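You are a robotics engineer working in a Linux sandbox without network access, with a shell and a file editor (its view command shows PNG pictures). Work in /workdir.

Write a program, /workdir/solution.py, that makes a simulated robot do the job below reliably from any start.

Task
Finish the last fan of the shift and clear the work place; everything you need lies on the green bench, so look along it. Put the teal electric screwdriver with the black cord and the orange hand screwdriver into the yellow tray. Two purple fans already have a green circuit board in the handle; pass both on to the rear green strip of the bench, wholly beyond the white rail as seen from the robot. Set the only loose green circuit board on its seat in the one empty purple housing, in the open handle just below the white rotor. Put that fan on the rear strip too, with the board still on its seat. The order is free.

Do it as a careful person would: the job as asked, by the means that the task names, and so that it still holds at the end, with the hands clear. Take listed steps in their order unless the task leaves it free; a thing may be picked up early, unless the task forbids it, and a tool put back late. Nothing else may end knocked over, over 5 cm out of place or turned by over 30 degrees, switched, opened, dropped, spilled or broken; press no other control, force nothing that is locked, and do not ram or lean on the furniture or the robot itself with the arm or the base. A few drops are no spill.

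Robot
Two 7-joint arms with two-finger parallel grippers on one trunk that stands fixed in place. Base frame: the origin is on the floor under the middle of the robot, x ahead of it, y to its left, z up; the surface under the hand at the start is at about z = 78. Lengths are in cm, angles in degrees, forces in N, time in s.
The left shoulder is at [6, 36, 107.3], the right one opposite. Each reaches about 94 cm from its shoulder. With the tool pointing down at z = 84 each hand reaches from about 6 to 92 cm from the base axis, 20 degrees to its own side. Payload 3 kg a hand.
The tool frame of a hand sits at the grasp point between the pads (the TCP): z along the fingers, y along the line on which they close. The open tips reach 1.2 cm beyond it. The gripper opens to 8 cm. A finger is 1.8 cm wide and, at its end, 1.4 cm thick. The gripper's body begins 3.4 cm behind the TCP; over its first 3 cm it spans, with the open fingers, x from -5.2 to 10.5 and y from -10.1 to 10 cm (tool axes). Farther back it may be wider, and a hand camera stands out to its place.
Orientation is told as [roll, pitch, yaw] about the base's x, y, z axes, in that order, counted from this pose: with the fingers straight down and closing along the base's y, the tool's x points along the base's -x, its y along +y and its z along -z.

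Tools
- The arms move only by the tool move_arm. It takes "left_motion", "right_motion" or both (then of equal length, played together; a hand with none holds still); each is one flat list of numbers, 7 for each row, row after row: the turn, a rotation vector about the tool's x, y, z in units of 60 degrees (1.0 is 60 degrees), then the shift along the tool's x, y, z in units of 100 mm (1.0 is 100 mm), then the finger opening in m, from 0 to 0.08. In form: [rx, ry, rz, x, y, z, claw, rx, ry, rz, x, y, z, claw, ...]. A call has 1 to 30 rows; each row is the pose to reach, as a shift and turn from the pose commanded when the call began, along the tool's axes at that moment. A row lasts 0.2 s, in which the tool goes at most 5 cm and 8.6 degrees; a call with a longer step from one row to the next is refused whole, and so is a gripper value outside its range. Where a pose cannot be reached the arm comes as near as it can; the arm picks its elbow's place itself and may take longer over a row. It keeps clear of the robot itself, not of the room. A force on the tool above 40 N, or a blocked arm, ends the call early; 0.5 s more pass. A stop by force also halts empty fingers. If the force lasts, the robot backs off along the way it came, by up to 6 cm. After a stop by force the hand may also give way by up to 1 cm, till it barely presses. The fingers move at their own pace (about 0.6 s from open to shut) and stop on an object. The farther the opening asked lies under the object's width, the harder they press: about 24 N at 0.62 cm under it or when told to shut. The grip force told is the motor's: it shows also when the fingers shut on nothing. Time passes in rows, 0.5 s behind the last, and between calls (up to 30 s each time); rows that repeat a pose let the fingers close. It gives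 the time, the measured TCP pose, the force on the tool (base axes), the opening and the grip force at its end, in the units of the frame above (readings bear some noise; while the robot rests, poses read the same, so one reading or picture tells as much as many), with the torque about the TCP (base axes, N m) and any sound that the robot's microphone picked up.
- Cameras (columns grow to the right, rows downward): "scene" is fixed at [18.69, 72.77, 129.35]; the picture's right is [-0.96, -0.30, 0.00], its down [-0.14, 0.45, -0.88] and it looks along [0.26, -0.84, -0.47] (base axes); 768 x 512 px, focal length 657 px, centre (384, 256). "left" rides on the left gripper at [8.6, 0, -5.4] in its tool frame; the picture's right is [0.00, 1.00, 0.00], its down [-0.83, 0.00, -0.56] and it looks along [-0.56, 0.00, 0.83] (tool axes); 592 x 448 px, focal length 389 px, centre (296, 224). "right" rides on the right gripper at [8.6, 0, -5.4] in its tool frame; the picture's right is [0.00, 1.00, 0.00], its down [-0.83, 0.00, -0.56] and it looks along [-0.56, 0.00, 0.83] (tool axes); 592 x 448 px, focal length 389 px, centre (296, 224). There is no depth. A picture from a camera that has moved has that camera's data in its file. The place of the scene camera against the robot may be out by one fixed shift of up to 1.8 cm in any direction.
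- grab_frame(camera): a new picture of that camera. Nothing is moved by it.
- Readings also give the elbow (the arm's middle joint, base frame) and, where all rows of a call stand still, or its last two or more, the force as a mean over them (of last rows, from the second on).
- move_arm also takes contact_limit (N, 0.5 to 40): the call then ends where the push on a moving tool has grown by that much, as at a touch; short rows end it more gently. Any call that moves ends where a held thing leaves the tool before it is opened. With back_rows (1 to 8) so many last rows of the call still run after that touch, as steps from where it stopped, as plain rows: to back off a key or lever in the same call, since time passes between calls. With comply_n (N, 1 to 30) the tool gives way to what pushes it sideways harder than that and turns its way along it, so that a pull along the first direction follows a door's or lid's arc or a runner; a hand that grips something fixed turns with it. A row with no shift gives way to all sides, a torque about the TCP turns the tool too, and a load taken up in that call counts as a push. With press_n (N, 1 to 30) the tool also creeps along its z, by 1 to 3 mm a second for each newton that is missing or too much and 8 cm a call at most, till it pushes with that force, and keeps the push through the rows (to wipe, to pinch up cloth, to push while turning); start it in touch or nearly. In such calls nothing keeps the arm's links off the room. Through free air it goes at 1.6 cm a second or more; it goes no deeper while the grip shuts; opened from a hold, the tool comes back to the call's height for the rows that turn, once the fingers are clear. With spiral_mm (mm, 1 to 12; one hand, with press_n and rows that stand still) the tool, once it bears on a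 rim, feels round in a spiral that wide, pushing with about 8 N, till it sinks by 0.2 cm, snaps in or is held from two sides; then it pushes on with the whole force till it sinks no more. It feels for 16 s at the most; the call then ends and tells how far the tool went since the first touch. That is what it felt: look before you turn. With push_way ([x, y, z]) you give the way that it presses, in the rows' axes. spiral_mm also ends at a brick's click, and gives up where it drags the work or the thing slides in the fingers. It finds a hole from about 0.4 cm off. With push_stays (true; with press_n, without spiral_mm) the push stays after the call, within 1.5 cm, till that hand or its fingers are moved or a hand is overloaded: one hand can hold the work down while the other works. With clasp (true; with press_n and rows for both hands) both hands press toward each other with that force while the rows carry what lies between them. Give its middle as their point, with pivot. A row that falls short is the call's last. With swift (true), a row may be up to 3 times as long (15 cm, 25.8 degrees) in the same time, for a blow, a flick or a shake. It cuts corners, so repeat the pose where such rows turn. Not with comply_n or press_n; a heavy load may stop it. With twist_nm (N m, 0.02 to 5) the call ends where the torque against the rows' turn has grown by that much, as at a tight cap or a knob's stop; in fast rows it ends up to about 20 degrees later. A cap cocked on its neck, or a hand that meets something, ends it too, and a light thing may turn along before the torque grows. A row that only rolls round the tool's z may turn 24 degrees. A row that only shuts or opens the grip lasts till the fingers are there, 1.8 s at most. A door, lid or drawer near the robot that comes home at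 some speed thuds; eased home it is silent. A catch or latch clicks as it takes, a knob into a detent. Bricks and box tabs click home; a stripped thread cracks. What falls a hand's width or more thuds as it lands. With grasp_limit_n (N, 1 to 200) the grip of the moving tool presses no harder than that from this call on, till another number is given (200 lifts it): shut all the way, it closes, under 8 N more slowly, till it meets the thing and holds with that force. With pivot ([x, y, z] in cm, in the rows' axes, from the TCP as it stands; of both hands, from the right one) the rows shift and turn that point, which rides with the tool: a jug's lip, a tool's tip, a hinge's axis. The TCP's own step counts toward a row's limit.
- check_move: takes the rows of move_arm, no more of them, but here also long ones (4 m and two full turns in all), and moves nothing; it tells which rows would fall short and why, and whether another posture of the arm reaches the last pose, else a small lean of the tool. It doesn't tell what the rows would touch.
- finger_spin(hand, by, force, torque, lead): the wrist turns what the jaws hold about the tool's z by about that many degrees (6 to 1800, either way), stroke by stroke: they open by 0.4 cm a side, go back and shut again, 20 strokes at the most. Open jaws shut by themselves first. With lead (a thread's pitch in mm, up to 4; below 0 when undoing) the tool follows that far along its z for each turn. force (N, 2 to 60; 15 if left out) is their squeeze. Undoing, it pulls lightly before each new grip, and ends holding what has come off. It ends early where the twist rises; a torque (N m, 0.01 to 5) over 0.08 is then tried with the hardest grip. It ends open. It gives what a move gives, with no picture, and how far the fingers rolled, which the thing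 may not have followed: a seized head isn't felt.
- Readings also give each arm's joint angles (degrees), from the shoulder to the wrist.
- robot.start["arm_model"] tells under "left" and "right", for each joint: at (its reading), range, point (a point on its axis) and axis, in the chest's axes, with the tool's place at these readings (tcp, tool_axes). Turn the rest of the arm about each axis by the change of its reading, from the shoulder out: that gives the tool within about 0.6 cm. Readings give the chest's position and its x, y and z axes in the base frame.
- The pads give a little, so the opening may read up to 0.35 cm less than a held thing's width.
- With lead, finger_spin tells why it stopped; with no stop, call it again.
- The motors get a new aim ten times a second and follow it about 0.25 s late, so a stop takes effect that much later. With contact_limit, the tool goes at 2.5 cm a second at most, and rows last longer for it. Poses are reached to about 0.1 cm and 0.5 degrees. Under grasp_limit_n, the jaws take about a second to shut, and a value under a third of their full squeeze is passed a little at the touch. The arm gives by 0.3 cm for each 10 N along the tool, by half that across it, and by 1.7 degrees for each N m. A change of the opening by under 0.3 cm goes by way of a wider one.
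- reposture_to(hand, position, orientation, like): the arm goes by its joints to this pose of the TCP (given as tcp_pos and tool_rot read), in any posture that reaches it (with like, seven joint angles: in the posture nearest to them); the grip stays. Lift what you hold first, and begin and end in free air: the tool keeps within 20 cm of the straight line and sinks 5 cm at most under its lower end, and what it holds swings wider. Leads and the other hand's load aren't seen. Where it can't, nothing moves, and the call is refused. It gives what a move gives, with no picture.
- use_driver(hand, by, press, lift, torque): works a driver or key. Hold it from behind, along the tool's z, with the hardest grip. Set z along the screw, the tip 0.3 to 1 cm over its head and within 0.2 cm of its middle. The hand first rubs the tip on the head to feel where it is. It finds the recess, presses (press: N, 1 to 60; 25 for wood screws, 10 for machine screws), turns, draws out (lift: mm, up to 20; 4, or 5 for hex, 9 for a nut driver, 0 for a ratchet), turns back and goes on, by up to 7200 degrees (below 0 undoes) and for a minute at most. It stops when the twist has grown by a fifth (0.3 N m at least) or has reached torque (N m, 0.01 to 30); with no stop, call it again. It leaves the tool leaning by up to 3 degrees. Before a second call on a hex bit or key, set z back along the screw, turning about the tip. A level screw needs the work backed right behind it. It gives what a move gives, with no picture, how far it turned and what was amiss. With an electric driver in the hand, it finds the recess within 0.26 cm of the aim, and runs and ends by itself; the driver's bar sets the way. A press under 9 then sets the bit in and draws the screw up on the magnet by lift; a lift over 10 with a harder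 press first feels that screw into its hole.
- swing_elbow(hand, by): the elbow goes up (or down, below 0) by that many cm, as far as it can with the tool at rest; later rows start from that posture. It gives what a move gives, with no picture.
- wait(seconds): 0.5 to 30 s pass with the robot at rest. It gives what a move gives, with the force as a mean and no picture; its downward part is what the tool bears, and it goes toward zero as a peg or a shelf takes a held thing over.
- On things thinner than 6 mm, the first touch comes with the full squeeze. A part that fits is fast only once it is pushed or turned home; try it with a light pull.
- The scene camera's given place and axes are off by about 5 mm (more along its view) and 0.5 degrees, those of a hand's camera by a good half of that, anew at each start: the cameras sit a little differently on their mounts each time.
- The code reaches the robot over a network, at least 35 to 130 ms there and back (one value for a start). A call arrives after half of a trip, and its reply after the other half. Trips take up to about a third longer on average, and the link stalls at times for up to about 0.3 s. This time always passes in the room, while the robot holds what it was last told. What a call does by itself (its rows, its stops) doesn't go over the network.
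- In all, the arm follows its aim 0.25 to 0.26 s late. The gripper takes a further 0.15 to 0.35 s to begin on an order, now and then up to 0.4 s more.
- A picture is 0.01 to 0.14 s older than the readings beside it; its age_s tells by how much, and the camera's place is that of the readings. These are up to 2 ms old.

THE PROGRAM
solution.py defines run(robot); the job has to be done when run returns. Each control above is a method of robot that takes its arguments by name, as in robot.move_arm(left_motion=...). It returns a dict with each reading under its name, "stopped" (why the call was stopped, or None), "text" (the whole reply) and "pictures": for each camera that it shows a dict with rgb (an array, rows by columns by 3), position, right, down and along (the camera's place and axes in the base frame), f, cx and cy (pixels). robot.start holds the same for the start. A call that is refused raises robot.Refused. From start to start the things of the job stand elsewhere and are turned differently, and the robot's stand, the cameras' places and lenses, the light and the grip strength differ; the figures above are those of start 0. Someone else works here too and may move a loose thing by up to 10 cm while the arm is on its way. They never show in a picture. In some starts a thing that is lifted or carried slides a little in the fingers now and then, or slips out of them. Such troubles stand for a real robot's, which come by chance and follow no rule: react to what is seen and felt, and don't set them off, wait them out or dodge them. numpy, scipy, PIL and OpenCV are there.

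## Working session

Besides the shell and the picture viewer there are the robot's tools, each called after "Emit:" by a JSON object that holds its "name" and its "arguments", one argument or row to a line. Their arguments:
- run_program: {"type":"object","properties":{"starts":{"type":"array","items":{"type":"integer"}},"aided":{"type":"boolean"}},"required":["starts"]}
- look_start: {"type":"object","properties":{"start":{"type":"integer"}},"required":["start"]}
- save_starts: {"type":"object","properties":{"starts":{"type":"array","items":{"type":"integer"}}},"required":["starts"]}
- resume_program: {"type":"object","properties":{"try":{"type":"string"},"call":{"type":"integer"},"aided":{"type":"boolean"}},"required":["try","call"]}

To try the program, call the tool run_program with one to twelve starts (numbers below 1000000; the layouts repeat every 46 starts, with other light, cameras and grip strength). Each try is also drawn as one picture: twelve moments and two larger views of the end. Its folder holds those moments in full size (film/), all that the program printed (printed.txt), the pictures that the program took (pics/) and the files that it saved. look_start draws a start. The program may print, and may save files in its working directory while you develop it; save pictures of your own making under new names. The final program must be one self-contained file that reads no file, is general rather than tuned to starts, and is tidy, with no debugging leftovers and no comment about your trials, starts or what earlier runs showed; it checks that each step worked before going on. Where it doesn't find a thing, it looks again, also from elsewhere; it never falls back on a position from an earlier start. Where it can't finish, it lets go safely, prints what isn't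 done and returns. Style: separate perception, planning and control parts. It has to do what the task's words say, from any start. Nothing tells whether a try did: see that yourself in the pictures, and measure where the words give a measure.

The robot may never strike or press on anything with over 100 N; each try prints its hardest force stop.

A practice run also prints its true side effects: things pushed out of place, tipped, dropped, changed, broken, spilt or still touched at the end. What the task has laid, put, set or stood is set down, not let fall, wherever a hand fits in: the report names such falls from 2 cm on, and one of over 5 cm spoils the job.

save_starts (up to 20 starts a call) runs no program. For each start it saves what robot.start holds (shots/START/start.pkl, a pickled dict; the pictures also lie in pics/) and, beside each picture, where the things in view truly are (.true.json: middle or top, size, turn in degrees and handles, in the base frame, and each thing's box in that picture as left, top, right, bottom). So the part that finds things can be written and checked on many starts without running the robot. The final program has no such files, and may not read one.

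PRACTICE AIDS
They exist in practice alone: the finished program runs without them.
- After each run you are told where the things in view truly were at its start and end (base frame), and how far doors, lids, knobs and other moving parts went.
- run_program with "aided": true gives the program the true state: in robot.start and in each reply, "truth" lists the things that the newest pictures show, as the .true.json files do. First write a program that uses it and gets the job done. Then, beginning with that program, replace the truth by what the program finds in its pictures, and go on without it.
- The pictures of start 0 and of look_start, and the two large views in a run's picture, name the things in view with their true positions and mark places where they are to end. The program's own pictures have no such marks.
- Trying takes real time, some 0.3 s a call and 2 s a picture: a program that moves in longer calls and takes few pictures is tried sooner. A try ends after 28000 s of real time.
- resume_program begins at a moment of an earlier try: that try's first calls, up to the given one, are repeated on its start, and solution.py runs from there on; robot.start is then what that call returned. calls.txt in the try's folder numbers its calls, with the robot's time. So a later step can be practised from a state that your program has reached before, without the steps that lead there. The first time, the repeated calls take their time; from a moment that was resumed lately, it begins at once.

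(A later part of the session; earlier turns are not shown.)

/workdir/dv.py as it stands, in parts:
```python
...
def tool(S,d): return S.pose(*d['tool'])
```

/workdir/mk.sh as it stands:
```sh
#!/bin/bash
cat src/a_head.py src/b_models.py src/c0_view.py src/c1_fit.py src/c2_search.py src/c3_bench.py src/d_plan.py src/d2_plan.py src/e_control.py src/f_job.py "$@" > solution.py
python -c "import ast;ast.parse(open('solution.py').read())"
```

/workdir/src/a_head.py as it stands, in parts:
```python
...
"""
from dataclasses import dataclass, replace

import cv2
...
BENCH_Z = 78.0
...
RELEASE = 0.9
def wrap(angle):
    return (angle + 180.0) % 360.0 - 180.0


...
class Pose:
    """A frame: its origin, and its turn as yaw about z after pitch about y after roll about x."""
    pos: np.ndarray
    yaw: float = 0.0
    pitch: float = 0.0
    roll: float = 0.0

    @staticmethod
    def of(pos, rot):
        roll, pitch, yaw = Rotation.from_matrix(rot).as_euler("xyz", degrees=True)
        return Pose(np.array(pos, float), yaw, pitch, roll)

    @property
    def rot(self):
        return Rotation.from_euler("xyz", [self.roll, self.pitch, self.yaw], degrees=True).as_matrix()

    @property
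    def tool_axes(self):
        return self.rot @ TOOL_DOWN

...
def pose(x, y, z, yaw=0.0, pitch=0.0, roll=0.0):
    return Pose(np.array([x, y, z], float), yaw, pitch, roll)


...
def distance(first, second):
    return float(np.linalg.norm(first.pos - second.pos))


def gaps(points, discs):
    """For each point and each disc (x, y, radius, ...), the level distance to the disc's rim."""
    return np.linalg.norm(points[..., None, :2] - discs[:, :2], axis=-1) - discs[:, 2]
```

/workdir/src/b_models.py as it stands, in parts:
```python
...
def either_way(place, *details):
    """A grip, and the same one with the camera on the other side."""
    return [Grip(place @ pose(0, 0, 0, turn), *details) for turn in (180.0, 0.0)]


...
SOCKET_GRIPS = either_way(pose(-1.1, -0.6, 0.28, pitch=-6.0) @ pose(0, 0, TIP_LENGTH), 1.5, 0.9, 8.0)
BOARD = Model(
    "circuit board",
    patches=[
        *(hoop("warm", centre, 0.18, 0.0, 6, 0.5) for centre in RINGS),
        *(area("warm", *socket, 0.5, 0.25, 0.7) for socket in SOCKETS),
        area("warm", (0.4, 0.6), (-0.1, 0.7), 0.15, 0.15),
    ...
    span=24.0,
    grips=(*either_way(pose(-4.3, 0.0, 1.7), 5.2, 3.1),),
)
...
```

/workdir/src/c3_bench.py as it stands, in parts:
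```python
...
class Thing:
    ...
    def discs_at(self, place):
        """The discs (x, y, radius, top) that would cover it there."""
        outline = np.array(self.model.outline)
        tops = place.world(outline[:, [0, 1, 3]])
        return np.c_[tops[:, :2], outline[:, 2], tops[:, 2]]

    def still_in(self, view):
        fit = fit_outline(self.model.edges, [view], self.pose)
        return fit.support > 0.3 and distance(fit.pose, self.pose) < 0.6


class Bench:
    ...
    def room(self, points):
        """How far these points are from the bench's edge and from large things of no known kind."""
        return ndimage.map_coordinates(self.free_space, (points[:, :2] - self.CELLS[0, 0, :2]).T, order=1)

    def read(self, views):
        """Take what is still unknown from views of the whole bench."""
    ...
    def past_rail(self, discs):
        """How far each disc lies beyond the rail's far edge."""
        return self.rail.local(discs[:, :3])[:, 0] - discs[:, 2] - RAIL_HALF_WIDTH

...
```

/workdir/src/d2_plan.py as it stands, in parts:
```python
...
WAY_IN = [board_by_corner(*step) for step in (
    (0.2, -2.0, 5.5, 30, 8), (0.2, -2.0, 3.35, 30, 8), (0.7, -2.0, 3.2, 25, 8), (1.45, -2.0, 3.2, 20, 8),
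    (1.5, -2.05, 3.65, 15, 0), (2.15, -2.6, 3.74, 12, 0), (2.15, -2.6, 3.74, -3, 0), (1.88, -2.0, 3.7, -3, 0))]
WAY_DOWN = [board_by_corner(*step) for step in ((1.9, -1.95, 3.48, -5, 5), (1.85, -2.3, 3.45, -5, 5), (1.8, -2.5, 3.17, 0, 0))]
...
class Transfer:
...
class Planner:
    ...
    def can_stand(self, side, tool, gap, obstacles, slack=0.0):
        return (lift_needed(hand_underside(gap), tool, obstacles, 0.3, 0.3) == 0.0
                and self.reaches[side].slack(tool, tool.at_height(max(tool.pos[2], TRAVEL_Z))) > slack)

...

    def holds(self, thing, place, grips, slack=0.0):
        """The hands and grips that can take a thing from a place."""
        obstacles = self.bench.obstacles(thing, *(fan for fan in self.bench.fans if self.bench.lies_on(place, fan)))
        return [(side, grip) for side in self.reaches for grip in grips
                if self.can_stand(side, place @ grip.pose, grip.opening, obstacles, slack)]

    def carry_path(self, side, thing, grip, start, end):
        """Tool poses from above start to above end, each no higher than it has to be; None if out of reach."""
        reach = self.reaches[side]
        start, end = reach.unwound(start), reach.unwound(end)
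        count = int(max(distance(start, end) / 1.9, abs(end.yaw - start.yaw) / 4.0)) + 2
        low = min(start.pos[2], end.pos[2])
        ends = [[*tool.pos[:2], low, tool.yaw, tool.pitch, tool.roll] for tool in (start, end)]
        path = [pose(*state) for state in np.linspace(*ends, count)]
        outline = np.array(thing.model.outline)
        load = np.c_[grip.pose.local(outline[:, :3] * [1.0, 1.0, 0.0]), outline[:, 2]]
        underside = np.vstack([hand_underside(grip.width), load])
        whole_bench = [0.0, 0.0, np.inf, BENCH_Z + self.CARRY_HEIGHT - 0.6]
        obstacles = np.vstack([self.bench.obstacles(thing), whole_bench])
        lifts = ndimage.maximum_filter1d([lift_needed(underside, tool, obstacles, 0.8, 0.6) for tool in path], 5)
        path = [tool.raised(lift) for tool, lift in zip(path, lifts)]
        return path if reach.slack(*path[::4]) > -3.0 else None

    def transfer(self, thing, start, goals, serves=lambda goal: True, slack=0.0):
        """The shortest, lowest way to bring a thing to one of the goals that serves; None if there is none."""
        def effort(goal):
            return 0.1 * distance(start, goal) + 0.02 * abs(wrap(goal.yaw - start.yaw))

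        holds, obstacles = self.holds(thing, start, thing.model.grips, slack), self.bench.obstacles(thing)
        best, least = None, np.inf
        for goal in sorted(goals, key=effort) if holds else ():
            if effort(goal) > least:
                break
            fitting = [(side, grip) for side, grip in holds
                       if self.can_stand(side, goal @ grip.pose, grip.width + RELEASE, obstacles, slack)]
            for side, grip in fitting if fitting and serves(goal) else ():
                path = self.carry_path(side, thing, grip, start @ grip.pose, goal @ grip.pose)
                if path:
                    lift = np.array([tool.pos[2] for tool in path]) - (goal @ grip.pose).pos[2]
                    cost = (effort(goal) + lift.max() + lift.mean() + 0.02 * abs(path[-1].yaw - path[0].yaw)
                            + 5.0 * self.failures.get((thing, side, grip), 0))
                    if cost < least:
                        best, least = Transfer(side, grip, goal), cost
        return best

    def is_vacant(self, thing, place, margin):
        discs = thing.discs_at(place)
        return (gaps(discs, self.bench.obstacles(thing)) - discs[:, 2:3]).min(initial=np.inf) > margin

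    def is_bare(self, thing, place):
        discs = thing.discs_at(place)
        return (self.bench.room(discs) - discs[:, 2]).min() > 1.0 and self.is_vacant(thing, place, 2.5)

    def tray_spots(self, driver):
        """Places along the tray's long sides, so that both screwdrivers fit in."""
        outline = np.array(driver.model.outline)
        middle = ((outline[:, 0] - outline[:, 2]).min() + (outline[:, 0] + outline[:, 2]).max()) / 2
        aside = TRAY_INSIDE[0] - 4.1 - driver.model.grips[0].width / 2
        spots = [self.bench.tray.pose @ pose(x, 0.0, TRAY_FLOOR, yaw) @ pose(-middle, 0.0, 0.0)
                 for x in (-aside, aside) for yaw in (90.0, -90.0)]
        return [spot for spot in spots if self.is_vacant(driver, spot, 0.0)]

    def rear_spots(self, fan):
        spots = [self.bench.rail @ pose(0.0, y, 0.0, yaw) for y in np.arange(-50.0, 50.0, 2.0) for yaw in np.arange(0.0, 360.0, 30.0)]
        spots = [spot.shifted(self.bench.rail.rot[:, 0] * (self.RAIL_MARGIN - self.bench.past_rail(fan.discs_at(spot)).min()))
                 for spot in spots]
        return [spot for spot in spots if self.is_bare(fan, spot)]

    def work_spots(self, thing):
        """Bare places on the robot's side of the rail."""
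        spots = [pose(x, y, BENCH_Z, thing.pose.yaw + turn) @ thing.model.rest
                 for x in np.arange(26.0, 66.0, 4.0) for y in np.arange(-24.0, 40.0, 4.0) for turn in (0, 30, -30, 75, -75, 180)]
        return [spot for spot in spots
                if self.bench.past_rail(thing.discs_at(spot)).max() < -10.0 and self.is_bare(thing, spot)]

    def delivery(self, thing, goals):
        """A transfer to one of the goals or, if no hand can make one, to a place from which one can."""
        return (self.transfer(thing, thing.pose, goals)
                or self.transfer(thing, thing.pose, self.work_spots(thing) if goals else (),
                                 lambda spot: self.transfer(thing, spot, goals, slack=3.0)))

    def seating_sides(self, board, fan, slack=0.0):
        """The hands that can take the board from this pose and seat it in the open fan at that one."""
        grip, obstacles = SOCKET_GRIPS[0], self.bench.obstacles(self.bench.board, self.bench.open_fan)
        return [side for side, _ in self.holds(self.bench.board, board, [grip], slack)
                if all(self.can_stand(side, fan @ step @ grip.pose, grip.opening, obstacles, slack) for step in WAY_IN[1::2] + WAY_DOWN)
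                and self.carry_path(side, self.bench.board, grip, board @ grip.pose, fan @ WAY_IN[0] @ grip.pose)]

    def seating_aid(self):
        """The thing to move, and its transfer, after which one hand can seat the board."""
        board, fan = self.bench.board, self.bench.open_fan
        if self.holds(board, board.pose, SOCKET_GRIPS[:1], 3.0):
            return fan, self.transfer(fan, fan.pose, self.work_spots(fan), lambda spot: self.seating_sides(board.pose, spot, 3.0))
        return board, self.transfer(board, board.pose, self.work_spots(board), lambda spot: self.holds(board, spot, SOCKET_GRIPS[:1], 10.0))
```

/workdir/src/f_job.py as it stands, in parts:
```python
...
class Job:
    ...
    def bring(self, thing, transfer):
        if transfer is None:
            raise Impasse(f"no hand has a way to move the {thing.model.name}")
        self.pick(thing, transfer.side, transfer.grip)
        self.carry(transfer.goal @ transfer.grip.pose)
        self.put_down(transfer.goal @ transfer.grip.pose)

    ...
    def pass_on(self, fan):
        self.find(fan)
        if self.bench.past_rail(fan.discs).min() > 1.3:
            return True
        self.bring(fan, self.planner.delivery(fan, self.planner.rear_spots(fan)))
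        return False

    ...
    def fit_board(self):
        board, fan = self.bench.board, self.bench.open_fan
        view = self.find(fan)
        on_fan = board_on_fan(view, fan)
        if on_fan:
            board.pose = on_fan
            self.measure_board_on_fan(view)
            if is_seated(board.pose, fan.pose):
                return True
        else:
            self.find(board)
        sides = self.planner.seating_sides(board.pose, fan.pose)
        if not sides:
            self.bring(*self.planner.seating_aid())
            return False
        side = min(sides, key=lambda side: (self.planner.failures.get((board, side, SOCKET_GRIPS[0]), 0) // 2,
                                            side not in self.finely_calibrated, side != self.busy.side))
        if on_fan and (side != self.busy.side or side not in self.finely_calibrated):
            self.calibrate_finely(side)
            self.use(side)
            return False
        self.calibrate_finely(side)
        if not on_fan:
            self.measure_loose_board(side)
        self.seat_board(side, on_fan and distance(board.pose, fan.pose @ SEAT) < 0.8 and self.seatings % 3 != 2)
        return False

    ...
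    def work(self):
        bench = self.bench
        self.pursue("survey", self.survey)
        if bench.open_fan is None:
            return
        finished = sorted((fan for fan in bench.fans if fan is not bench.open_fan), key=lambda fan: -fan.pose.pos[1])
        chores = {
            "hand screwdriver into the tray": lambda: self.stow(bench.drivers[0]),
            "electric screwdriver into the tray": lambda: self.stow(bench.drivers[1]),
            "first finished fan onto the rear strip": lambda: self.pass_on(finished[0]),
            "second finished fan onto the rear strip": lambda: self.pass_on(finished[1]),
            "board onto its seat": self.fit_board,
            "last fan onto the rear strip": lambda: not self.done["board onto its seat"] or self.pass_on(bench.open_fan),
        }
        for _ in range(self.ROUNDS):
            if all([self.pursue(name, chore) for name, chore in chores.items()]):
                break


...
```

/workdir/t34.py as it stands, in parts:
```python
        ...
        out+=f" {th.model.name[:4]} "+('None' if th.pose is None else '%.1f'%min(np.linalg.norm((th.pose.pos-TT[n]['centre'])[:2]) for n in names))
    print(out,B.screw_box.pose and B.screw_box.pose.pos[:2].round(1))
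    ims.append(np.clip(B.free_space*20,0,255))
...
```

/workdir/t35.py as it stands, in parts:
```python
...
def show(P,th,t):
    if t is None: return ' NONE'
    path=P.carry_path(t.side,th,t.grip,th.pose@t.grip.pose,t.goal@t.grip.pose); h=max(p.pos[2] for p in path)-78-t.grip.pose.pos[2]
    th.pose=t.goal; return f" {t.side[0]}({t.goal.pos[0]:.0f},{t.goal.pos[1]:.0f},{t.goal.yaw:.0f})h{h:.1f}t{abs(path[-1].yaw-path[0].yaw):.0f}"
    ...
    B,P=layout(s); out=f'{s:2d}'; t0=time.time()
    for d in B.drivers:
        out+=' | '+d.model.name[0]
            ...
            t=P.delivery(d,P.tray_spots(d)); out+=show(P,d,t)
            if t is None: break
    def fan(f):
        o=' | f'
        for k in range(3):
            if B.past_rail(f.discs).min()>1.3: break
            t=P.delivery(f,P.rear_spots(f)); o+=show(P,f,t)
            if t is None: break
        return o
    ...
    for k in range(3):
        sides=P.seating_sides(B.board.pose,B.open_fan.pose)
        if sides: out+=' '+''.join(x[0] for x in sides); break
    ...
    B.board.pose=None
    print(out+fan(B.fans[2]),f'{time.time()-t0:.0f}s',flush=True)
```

```bash
cd /workdir; kill -- -$(cat /tmp/bash_jobs.1000/f789e4751c8e/pid) 2>/dev/null; python - <<'E'
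s=open('src/a_head.py').read()
s=s.replace("from dataclasses import dataclass, replace\n","from contextlib import contextmanager\nfrom dataclasses import dataclass, replace\nfrom functools import cached_property\n")
s=s.replace('''        roll, pitch, yaw = Rotation.from_matrix(rot).as_euler("xyz", degrees=True)
        return Pose(np.array(pos, float), yaw, pitch, roll)

    @property
    def rot(self):
        return Rotation.from_euler("xyz", [self.roll, self.pitch, self.yaw], degrees=True).as_matrix()
''','''        angles = np.arctan2([rot[1, 0], -rot[2, 0], rot[2, 1]], [rot[0, 0], np.hypot(rot[0, 0], rot[1, 0]), rot[2, 2]])
        return Pose(np.array(pos, float), *np.degrees(angles))

    @cached_property
    def rot(self):
        angles = np.radians([self.yaw, self.pitch, self.roll])
        (cy, cp, cr), (sy, sp, sr) = np.cos(angles), np.sin(angles)
        return np.array([[cy * cp, cy * sp * sr - sy * cr, cy * sp * cr + sy * sr],
                         [sy * cp, sy * sp * sr + cy * cr, sy * sp * cr - cy * sr],
                         [-sp, cp * sr, cp * cr]])
''')
open('src/a_head.py','w').write(s)

s=open('src/b_models.py').read()
s=s.replace("grips=(*either_way(pose(-4.3, 0.0, 1.7), 5.2, 3.1),),","grips=(*either_way(pose(-4.3, 0.0, 1.9), 5.2, 3.1),),")
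open('src/b_models.py','w').write(s)

s=open('src/c3_bench.py').read()
s=s.replace('''    def still_in(self''','''    @contextmanager
    def supposed_at(self, place):
        actual, self.pose = self.pose, place
        try:
            yield
        finally:
            self.pose = actual

    def still_in(self''')
s=s.replace('''    @staticmethod
    def lies_on(place, fan):
        return fan.pose is not None and place.pos[2] > fan.pose.pos[2] + 2.0 and gaps(place.pos, fan.discs).min() < 0.5

''','')
open('src/c3_bench.py','w').write(s)

s=open('src/d2_plan.py').read()
a=s.index("    def holds("); b=s.index("    def carry_path(")
s=s[:a]+'''    def holds(self, thing, grips, slack=0.0):
        """The hands and grips that can take a thing from where it lies, be that on the open fan."""
        obstacles = self.bench.obstacles(thing, self.bench.open_fan if thing.pose.pos[2] > BENCH_Z + 2.0 else None)
        return [(side, grip) for side in self.reaches for grip in grips
                if self.can_stand(side, thing.pose @ grip.pose, grip.opening, obstacles, slack)]

'''+s[b:]
a=s.index("    def transfer("); b=s.index("    def is_vacant(")
s=s[:a]+'''    def transfer(self, thing, goals, serves=lambda: True, slack=0.0):
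        """The shortest, lowest way to bring a thing to a goal at which serves() holds; None if there is none."""
        def effort(goal):
            return 0.1 * distance(start, goal) + 0.02 * abs(wrap(goal.yaw - start.yaw))

        def is_useful(goal):
            with thing.supposed_at(goal):
                return serves()

        start, holds, obstacles = thing.pose, self.holds(thing, thing.model.grips, slack), self.bench.obstacles(thing)
        best, least = None, np.inf
        for goal in sorted(goals, key=effort) if holds else ():
            if effort(goal) + 2.0 * self.CARRY_HEIGHT > least:
                break
            fitting = [(side, grip) for side, grip in holds
                       if self.can_stand(side, goal @ grip.pose, grip.width + RELEASE, obstacles, slack)]
            for side, grip in fitting if fitting and is_useful(goal) else ():
                path = self.carry_path(side, thing, grip, start @ grip.pose, goal @ grip.pose)
                if path:
                    lift = np.array([tool.pos[2] for tool in path]) - (goal @ grip.pose).pos[2]
                    cost = (effort(goal) + lift.max() + lift.mean() + 0.02 * abs(path[-1].yaw - path[0].yaw)
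                            + 5.0 * self.failures.get((thing, side, grip), 0))
                    if cost < least:
                        best, least = Transfer(side, grip, goal), cost
        return best

'''+s[b:]
a=s.index("    def delivery(")
s=s[:a]+'''    def delivery(self, thing, goals):
        """A transfer to one of the goals or, if no hand can make one, to a place from which one can."""
        return goals and (self.transfer(thing, goals)
                          or self.transfer(thing, self.work_spots(thing), lambda: self.transfer(thing, goals, slack=3.0)))

    def seating_sides(self, slack=0.0):
        """The hands that can take the board and seat it in the open fan, as both lie."""
        board, fan, grip = self.bench.board, self.bench.open_fan, SOCKET_GRIPS[0]
        obstacles = self.bench.obstacles(board, fan)
        tools = [fan.pose @ step @ grip.pose for step in (WAY_IN[0], WAY_IN[1], WAY_IN[5], WAY_DOWN[0], WAY_DOWN[2])]
        return [side for side, _ in self.holds(board, [grip], slack)
                if all(self.can_stand(side, tool, grip.opening, obstacles, slack) for tool in tools)
                and self.carry_path(side, board, grip, board.pose @ grip.pose, tools[0])]

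    def seating_aid(self):
        """The thing to move, and its transfer, so that one hand can then seat the board, or the board be moved."""
        board, fan = self.bench.board, self.bench.open_fan
        with fan.supposed_at(None):
            board_lies_well = self.holds(board, SOCKET_GRIPS[:1], 3.0)
        if board_lies_well:
            return fan, self.transfer(fan, self.work_spots(fan), lambda: self.seating_sides(3.0))
        if self.holds(board, BOARD.grips):
            return board, self.transfer(board, self.work_spots(board), lambda: self.holds(board, SOCKET_GRIPS[:1], 5.0))
        return fan, self.transfer(fan, self.work_spots(fan), lambda: self.holds(board, BOARD.grips, 3.0))

'''
s=s.replace('''        discs = thing.discs_at(place)
        return (gaps(discs, self.bench.obstacles(thing)) - discs[:, 2:3]).min(initial=np.inf) > margin

    def is_bare(self, thing, place):
        discs = thing.discs_at(place)
        return (self.bench.room(discs) - discs[:, 2]).min() > 1.0 and self.is_vacant(thing, place, 2.5)
''','''XXX''')
s=s.replace('''    def is_vacant(self, thing, place, margin):
XXX''','''    def vacant(self, thing, spots, margin):
        """Those spots at which the thing keeps a margin from all others."""
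        obstacles = self.bench.obstacles(thing)
        return [spot for spot, discs in zip(spots, map(thing.discs_at, spots))
                if (gaps(discs, obstacles) - discs[:, 2:3]).min(initial=np.inf) > margin]

    def bare(self, thing, spots):
        """Those spots at which the thing lies on bare bench, well apart from all others."""
        return self.vacant(thing, [spot for spot, discs in zip(spots, map(thing.discs_at, spots))
                                   if (self.bench.room(discs) - discs[:, 2]).min() > 1.0], 2.5)
''')
s=s.replace("return [spot for spot in spots if self.is_vacant(driver, spot, 0.0)]","return self.vacant(driver, spots, 0.0)")
s=s.replace("return [spot for spot in spots if self.is_bare(fan, spot)]","return self.bare(fan, spots)")
s=s.replace('''        return [spot for spot in spots
                if self.bench.past_rail(thing.discs_at(spot)).max() < -10.0 and self.is_bare(thing, spot)]''','''        return self.bare(thing, [spot for spot in spots if self.bench.past_rail(thing.discs_at(spot)).max() < -10.0])''')
open('src/d2_plan.py','w').write(s)

s=open('src/f_job.py').read()
s=s.replace("self.planner.seating_sides(board.pose, fan.pose)","self.planner.seating_sides()")
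s=s.replace("        if transfer is None:\n","        if not transfer:\n")
a=s.index('            "hand screwdriver into'); b=s.index('            "first finished')
drv=s[a:b]; s=s[:a]+s[b:]
s=s.replace('''self.pass_on(bench.open_fan),
''','''self.pass_on(bench.open_fan),
'''+drv)
open('src/f_job.py','w').write(s)

s=open('t35.py').read()
a=s.index("    for d in B.drivers:"); b=s.index("    def fan(f)")
drv=s[a:b]; s=s[:a]+s[b:]
s=s.replace("P.seating_sides(B.board.pose,B.open_fan.pose)","P.seating_sides()").replace("if t is None: return","if not t: return").replace("if t is None: break","if not t: break")
s=s.replace("    print(out+fan(B.fans[2]),","    out+=fan(B.fans[2])\n"+drv+"    print(out,")
open('t35.py','w').write(s)
E
export OMP_NUM_THREADS=1 OPENBLAS_NUM_THREADS=1; (timeout 500 python t35.py 0 1 2 3 4 5 6 7 8 9 > o1.txt &  timeout 500 python t35.py 10 11 12 13 14 15 16 17 18 19 > o2.txt; wait); cat o1.txt o2.txt | sed 's/| f l([0-9]*,[0-9]*,-90)h2.2t[36] //g'
```

```text
 0 | b l | f r(79,-8,30)h2.2t26 | h r(51,-35,-1)h4.6t75 | e l(30,-4,97)h2.2t0 r(53,-43,179)h4.6t82 3s
 1 | b f: r(46,16,53)h2.2t30 r | f r(79,-8,30)h2.2t23 | h r(50,-35,179)h4.6t90 | e l(30,-4,97)h2.2t0 r(53,-43,179)h4.6t82 3s
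 2 | b l | f r(82,-18,180)h3.6t48 | h r(50,-41,80)h4.6t9 | e l(38,0,67)h2.9t30 r(57,-45,80)h4.6t13 29s
 3 | b f: r(58,8,-91)h2.4t0 r | f l(82,4,-90)h2.2t1 | h r(48,-40,-99)h4.6t15 | e l(30,-4,97)h2.2t0 r(55,-43,81)h4.6t16 2s
 4 | b f: r(46,16,-68)h2.2t0 r | f l(87,14,-90)h2.2t22 | h l(56,-25,-1)h4.6t186 | e r(58,-33,179)h4.6t82 1s
 5 | b f: r(46,8,-135)h2.2t0 r | f r(84,-16,-150)h2.2t15 | h r(54,-37,-94)h4.6t86 | e l(38,4,67)h2.9t30 r(62,-40,86)h4.6t19 12s
 6 | b f: l(34,4,-170)h2.2t0 r | f l(77,2,180)h2.2t10 | h l(46,28,-88)h2.2t0 r(51,-35,-1)h4.6t87 | e l(30,-4,97)h2.2t0 r(53,-43,179)h4.6t82 2s
 7 | b f: r(58,12,-154)h2.2t30 l | f r(84,-16,-150)h2.2t4 | h l(50,32,96)h2.2t0 r(55,-30,179)h4.6t83 | e l(38,4,67)h2.9t30 r(53,-38,-1)h4.6t68 13s
 8 | b l | f l(87,14,-90)h2.2t55 | h r(56,-25,-1)h4.6t4 | e r(58,-33,179)h4.6t82 5s
 9 | b r | f l(86,12,-120)h2.2t10 | h r(50,-33,83)h4.6t83 | e r(58,-37,83)h4.6t14 1s
10 | b rl | f r(72,6,0)h2.2t1 | h r(42,-38,-92)h4.6t18 | e l(26,8,97)h2.2t0 r(49,-41,88)h4.6t9 2s
11 | b f: r(54,16,-89)h2.2t0 r | f l(77,16,-90)h2.2t1 | h r(40,-22,89)h4.6t61 | e l(48,-26,89)h4.6t8 1s
12 | b f: r(30,4,-88)h2.2t0 r | f r(77,4,-90)h2.2t2 | h r(45,-33,177)h4.6t49 | e l(26,8,97)h2.2t0 r(48,-41,177)h4.6t80 2s
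13 | b f: r(38,8,-32)h2.2t75 l | f r(74,6,-30)h2.2t2 | h r(45,-30,179)h4.6t21 | e l(26,8,97)h2.2t0 r(48,-38,179)h4.6t82 4s
14 | b f: r(46,8,-14)h2.2t75 l | f r(77,2,0)h2.2t14 | h r(51,-35,-1)h4.6t68 | e l(30,-4,97)h2.2t0 r(53,-43,179)h4.6t82 3s
15 | b r | f r(77,4,-90)h2.2t9 | h r(45,-30,179)h4.6t79 | e l(26,8,97)h2.2t0 r(48,-38,179)h4.6t82 2s
16 | b l | f l(76,6,120)h2.2t26 | h l(46,-30,-1)h4.6t89 | e l(26,8,97)h2.2t0 r(48,-38,179)h4.6t82 3s
17 | b r | f r(87,-14,-90)h2.2t1 | h r(56,-35,-1)h4.6t45 | e l(38,12,97)h2.9t0 r(58,-43,179)h4.6t82 12s
18 | b f: r(38,8,143)h2.2t75 l | f r(82,-18,180)h3.6t37 | h r(55,-30,179)h4.6t9 | e l(38,4,67)h2.9t30 r(53,-38,-1)h4.6t68 22s
19 | b l | f r(82,-8,0)h2.2t79 | h r(55,-30,179)h4.6t90 | e l(38,4,67)h2.9t30 r(53,-38,-1)h4.6t68 15s
```

```bash
cd /workdir; ./mk.sh dev_log.py
```

```text
(no output)
```

Emit:
{"name": "run_program", "arguments": {
  "starts": [0,3]
}}

```text
start 0: the program crashed; ended at 749 s after 348 calls; force stops 0; side effects: none; picture: runs/023_start0/film.png
truly, at the start (base frame, cm): electric screwdriver middle [29.7, -26.0, 79.9], turned 7.0 degrees; yellow tray middle [50.8, -39.7, 80.0], turned -91.0 degrees; hand screwdriver middle [47.1, 21.3, 79.5], turned -76.0 degrees; right finished fan housing middle [63.0, 18.7, 81.3], turned -93.0 degrees; rear bench strip top [84.0, 1.0, 78.0], turned -90.0 degrees; left finished fan housing middle [63.0, 28.0, 81.3], turned -96.0 degrees; circuit board middle [56.3, -17.8, 78.4], turned -155.0 degrees; current fan board seat top [37.2, -0.2, 80.8], turned 56.0 degrees; current fan housing middle [36.5, -0.1, 80.5], turned 56.0 degrees; display lead middle [61.3, 18.0, 82.4]; motor lead middle [62.2, 20.5, 82.6]; wide display plug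 middle [58.3, 18.7, 81.6], turned 57.0 degrees; fitted circuit board middle [62.3, 18.5, 82.1], turned -93.0 degrees; narrow motor plug middle [60.6, 21.5, 81.5], turned -93.0 degrees; display lead middle [62.0, 26.2, 82.6]; wide display plug middle [60.3, 25.6, 81.5], turned -96.0 degrees
truly, at the end (base frame, cm): electric screwdriver middle [53.8, -42.4, 81.1], turned 82.0 degrees; yellow tray middle [51.1, -41.2, 80.0], turned -90.0 degrees; hand screwdriver middle [51.3, -36.7, 79.8], turned 2.0 degrees; right finished fan housing middle [81.5, 16.1, 80.5], turned -90.0 degrees; rear bench strip top [84.0, 1.0, 78.0], turned -90.0 degrees; left finished fan housing middle [81.3, 28.1, 80.5], turned -90.0 degrees; circuit board middle [81.7, -24.2, 81.2], turned 60.0 degrees; current fan board seat top [81.7, -24.1, 80.8], turned 60.0 degrees; current fan housing middle [81.0, -24.1, 80.5], turned 60.0 degrees; screwdriver bit middle [41.1, -41.5, 79.5], turned to -0.0 degrees (shut 0.0, open 360.0); torque ring middle [44.1, -41.7, 79.8], turned to 45.0 degrees (shut 0.0, open 180.0); screw tray middle [43.2, -14.9, 79.5], turned -100.0 degrees; start lever middle [50.8, -44.0, 82.5], turned to -0.0 degrees (shut 0.0, open 8.0); screwdriver cord middle [44.6, -52.2, 80.1]; screwdriver plug middle [57.6, -71.0, 86.5], turned -90.0 degrees
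truly, parts that move: torque ring turns from 0 (shut) to 180 (open) degrees: 45 at the start, 45 to 45 on the way, 45 at the end; screwdriver bit turns from 0 (shut) to 360 (open) degrees: -0 at the start, -0 to -0 on the way, -0 at the end; start lever turns from 0 (shut) to 8 (open) degrees: -0 at the start, -0 to -0 on the way, -0 at the end; current fan rotor turns from 0 (shut) to 360 (open) degrees: -0 at the start, -0 to 0.8 on the way, 0.7 at the end; voltage knob turns from 0 (shut) to 240 (open) degrees: 0 at the start, 0 to 0 on the way, 0 at the end; left finished fan rotor turns from 0 (shut) to 360 (open) degrees: -0 at the start, -0.1 to -0 on the way, -0.1 at the end; direction switch slides from 0 (shut) to 14 (open) mm: 0 at the start, 0 to 0.8 on the way, 0.1 at the end; right finished fan rotor turns from 0 (shut) to 360 (open) degrees: -0 at the start, -0.3 to -0 on the way, -0.3 at the end
, self.planner.tray_spots(driver)))
    ~~~~~~~~~~^^^^^^^^^^^^^^^^^^^^^^^^^^^^^^^^^^^^^^^^^^^^^^^^^^^^^^^^^^^^^^^^^^^^^^^^
  File "solution.py", line 1527, in g
    try: r=f(*a,**k)
           ~^^^^^^^^
  File "solution.py", line 1334, in bring
    self.pick(thing, transfer.side, transfer.grip)
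    ~~~~~~~~~^^^^^^^^^^^^^^^^^^^^^^^^^^^^^^^^^^^^^
  File "solution.py", line 1309, in pick
    arm.travel(tool.raised(self.HOVER))
    ~~~~~~~~~~^^^^^^^^^^^^^^^^^^^^^^^^^
  File "solution.py", line 1159, in travel
    self.play(straight(self.aim, start, step, turn) + self.kinematics.swing(start, end, step, turn)
    ~~~~~~~~~^^^^^^^^^^^^^^^^^^^^^^^^^^^^^^^^^^^^^^^^^^^^^^^^^^^^^^^^^^^^^^^^^^^^^^^^^^^^^^^^^^^^^^
              + straight(end, goal, step, turn))
              ^^^^^^^^^^^^^^^^^^^^^^^^^^^^^^^^^^
  File "solution.py", line 1147, in play
    raise Trouble(f"the {self.side} arm fell short")
<run_path>.Trouble: the left arm fell short

During handling of the above exception, another exception occurred:

Traceback (most recent call last):
  File "solution.py", line 1570, in run
    try: _run(robot)
         ~~~~^^^^^^^
  File "solution.py", line 1501, in run
    job.work()
    ~~~~~~~~^^
  File "solution.py", line 1495, in work
    if all([self.pursue(name, chore) for name, chore in chores.items()]):
            ~~~~~~~~~~~^^^^^^^^^^^^^
  File "solution.py", line 1527, in g
    try: r=f(*a,**k)
           ~^^^^^^^^
  File "solution.py", line 1477, in pursue
    self.recover(trouble)
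    ~~~~~~~~~~~~^^^^^^^^^
  File "solution.py", line 1527, in g
    try: r=f(*a,**k)
           ~^^^^^^^^
  File "solution.py", line 1357, in recover
    arm.release()
    ~~~~~~~~~~~^^
  File "solution.py", line 1549, in _release
    log('   release at',fmt(arm.tool),'w',arm.width,'F',arm.force); _rel(arm,*a)
                                                                    ~~~~^^^^^^^^
  File "solution.py", line 1203, in release
    self.move(self.aim.raised(3.0), step=0.5)
    ~~~~~~~~~^^^^^^^^^^^^^^^^^^^^^^^^^^^^^^^^
  File "solution.py", line 1154, in move
    self.play(poses[1:], **limits)
    ~~~~~~~~~^^^^^^^^^^^^^^^^^^^^^
  File "solution.py", line 1147, in play
    raise Trouble(f"the {self.side} arm fell short")
<run_path>.Trouble: the left arm fell short

start 3: the program crashed; ended at 624 s after 337 calls; force stops 0; side effects: none; picture: runs/023_start3/film.png
truly, at the start (base frame, cm): electric screwdriver middle [29.8, -25.9, 79.9], turned 7.0 degrees; yellow tray middle [51.9, -39.9, 80.0], turned 171.0 degrees; hand screwdriver middle [42.9, 17.9, 79.5], turned -84.0 degrees; right finished fan housing middle [63.0, 18.7, 81.3], turned -93.0 degrees; rear bench strip top [84.0, 1.0, 78.0], turned -90.0 degrees; left finished fan housing middle [63.0, 28.0, 81.3], turned -96.0 degrees; circuit board middle [53.5, 0.7, 78.4], turned 171.0 degrees; current fan board seat top [34.1, 1.1, 80.8], turned -91.0 degrees; current fan housing middle [34.8, 1.4, 80.5], turned -91.0 degrees; display lead middle [62.0, 26.3, 82.6]; narrow motor plug middle [58.4, 28.6, 81.6], turned 4.0 degrees; motor lead middle [61.4, 28.7, 82.4]; motor lead middle [62.2, 20.5, 82.6]; wide display plug middle [58.3, 18.7, 81.6], turned 57.0 degrees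; wide display plug middle [60.3, 25.7, 81.5], turned -96.0 degrees; display lead middle [61.3, 18.0, 82.4]
truly, at the end (base frame, cm): electric screwdriver middle [54.9, -43.4, 80.8], turned -8.0 degrees; yellow tray middle [52.0, -40.0, 80.0], turned 171.0 degrees; hand screwdriver middle [47.6, -39.8, 79.8], turned -98.0 degrees; right finished fan housing middle [81.5, 18.0, 80.5], turned -90.0 degrees; rear bench strip top [84.0, 1.0, 78.0], turned -90.0 degrees; left finished fan housing middle [81.5, 34.1, 80.5], turned -90.0 degrees; circuit board middle [40.8, 5.6, 78.4], turned -164.0 degrees; current fan board seat top [57.1, 7.8, 80.5], turned -91.0 degrees; current fan housing middle [57.7, 8.1, 80.3], turned -91.0 degrees; motor lead middle [80.7, 19.8, 81.8]; display lead middle [79.9, 17.2, 81.6]; fitted circuit board middle [80.9, 17.7, 81.3], turned -90.0 degrees; narrow motor plug middle [79.0, 20.7, 80.7], turned -95.0 degrees; right finished fan rotor middle [86.4, 18.0, 82.0], turned to -0.1 degrees (shut 0.0, open 360.0); wide display plug middle [76.9, 17.6, 80.8], turned 69.0 degrees; display lead middle [80.8, 32.2, 81.8]
truly, parts that move: torque ring turns from 0 (shut) to 180 (open) degrees: 45 at the start, 44.8 to 45.1 on the way, 45 at the end; start lever turns from 0 (shut) to 8 (open) degrees: -0 at the start, -0 to -0 on the way, -0 at the end; voltage knob turns from 0 (shut) to 240 (open) degrees: 0 at the start, 0 to 0 on the way, 0 at the end; tester switch turns from 0 (shut) to 24 (open) degrees: -0 at the start, -0 to -0 on the way, -0 at the end; current fan rotor turns from 0 (shut) to 360 (open) degrees: 0 at the start, -0.2 to 0 on the way, -0.2 at the end; left finished fan rotor turns from 0 (shut) to 360 (open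) degrees: -0 at the start, -0 to 0.1 on the way, 0.1 at the end; right finished fan rotor turns from 0 (shut) to 360 (open) degrees: -0 at the start, -0.1 to -0 on the way, -0.1 at the end; screwdriver bit turns from 0 (shut) to 360 (open) degrees: -0 at the start, -0 to -0 on the way, -0 at the end
", line 1488, in <lambda>
    "second finished fan onto the rear strip": lambda: self.pass_on(finished[1]),
                                                       ~~~~~~~~~~~~^^^^^^^^^^^^^
  File "solution.py", line 1368, in pass_on
    self.find(fan)
    ~~~~~~~~~^^^^^
  File "solution.py", line 1285, in find
    view = self.look(middle, thing.model.span, yaw, side=side)
  File "solution.py", line 1266, in look
    arm.travel(choice[1])
    ~~~~~~~~~~^^^^^^^^^^^
  File "solution.py", line 1159, in travel
    self.play(straight(self.aim, start, step, turn) + self.kinematics.swing(start, end, step, turn)
    ~~~~~~~~~^^^^^^^^^^^^^^^^^^^^^^^^^^^^^^^^^^^^^^^^^^^^^^^^^^^^^^^^^^^^^^^^^^^^^^^^^^^^^^^^^^^^^^
              + straight(end, goal, step, turn))
              ^^^^^^^^^^^^^^^^^^^^^^^^^^^^^^^^^^
  File "solution.py", line 1147, in play
    raise Trouble(f"the {self.side} arm fell short")
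<run_path>.Trouble: the left arm fell short

During handling of the above exception, another exception occurred:

Traceback (most recent call last):
  File "solution.py", line 1570, in run
    try: _run(robot)
         ~~~~^^^^^^^
  File "solution.py", line 1501, in run
    job.work()
    ~~~~~~~~^^
  File "solution.py", line 1495, in work
    if all([self.pursue(name, chore) for name, chore in chores.items()]):
            ~~~~~~~~~~~^^^^^^^^^^^^^
  File "solution.py", line 1527, in g
    try: r=f(*a,**k)
           ~^^^^^^^^
  File "solution.py", line 1477, in pursue
    self.recover(trouble)
    ~~~~~~~~~~~~^^^^^^^^^
  File "solution.py", line 1527, in g
    try: r=f(*a,**k)
           ~^^^^^^^^
  File "solution.py", line 1357, in recover
    arm.release()
    ~~~~~~~~~~~^^
  File "solution.py", line 1549, in _release
    log('   release at',fmt(arm.tool),'w',arm.width,'F',arm.force); _rel(arm,*a)
                                                                    ~~~~^^^^^^^^
  File "solution.py", line 1203, in release
    self.move(self.aim.raised(3.0), step=0.5)
    ~~~~~~~~~^^^^^^^^^^^^^^^^^^^^^^^^^^^^^^^^
  File "solution.py", line 1154, in move
    self.play(poses[1:], **limits)
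    ~~~~~~~~~^^^^^^^^^^^^^^^^^^^^^
  File "solution.py", line 1147, in play
    raise Trouble(f"the {self.side} arm fell short")
<run_path>.Trouble: the left arm fell short
```

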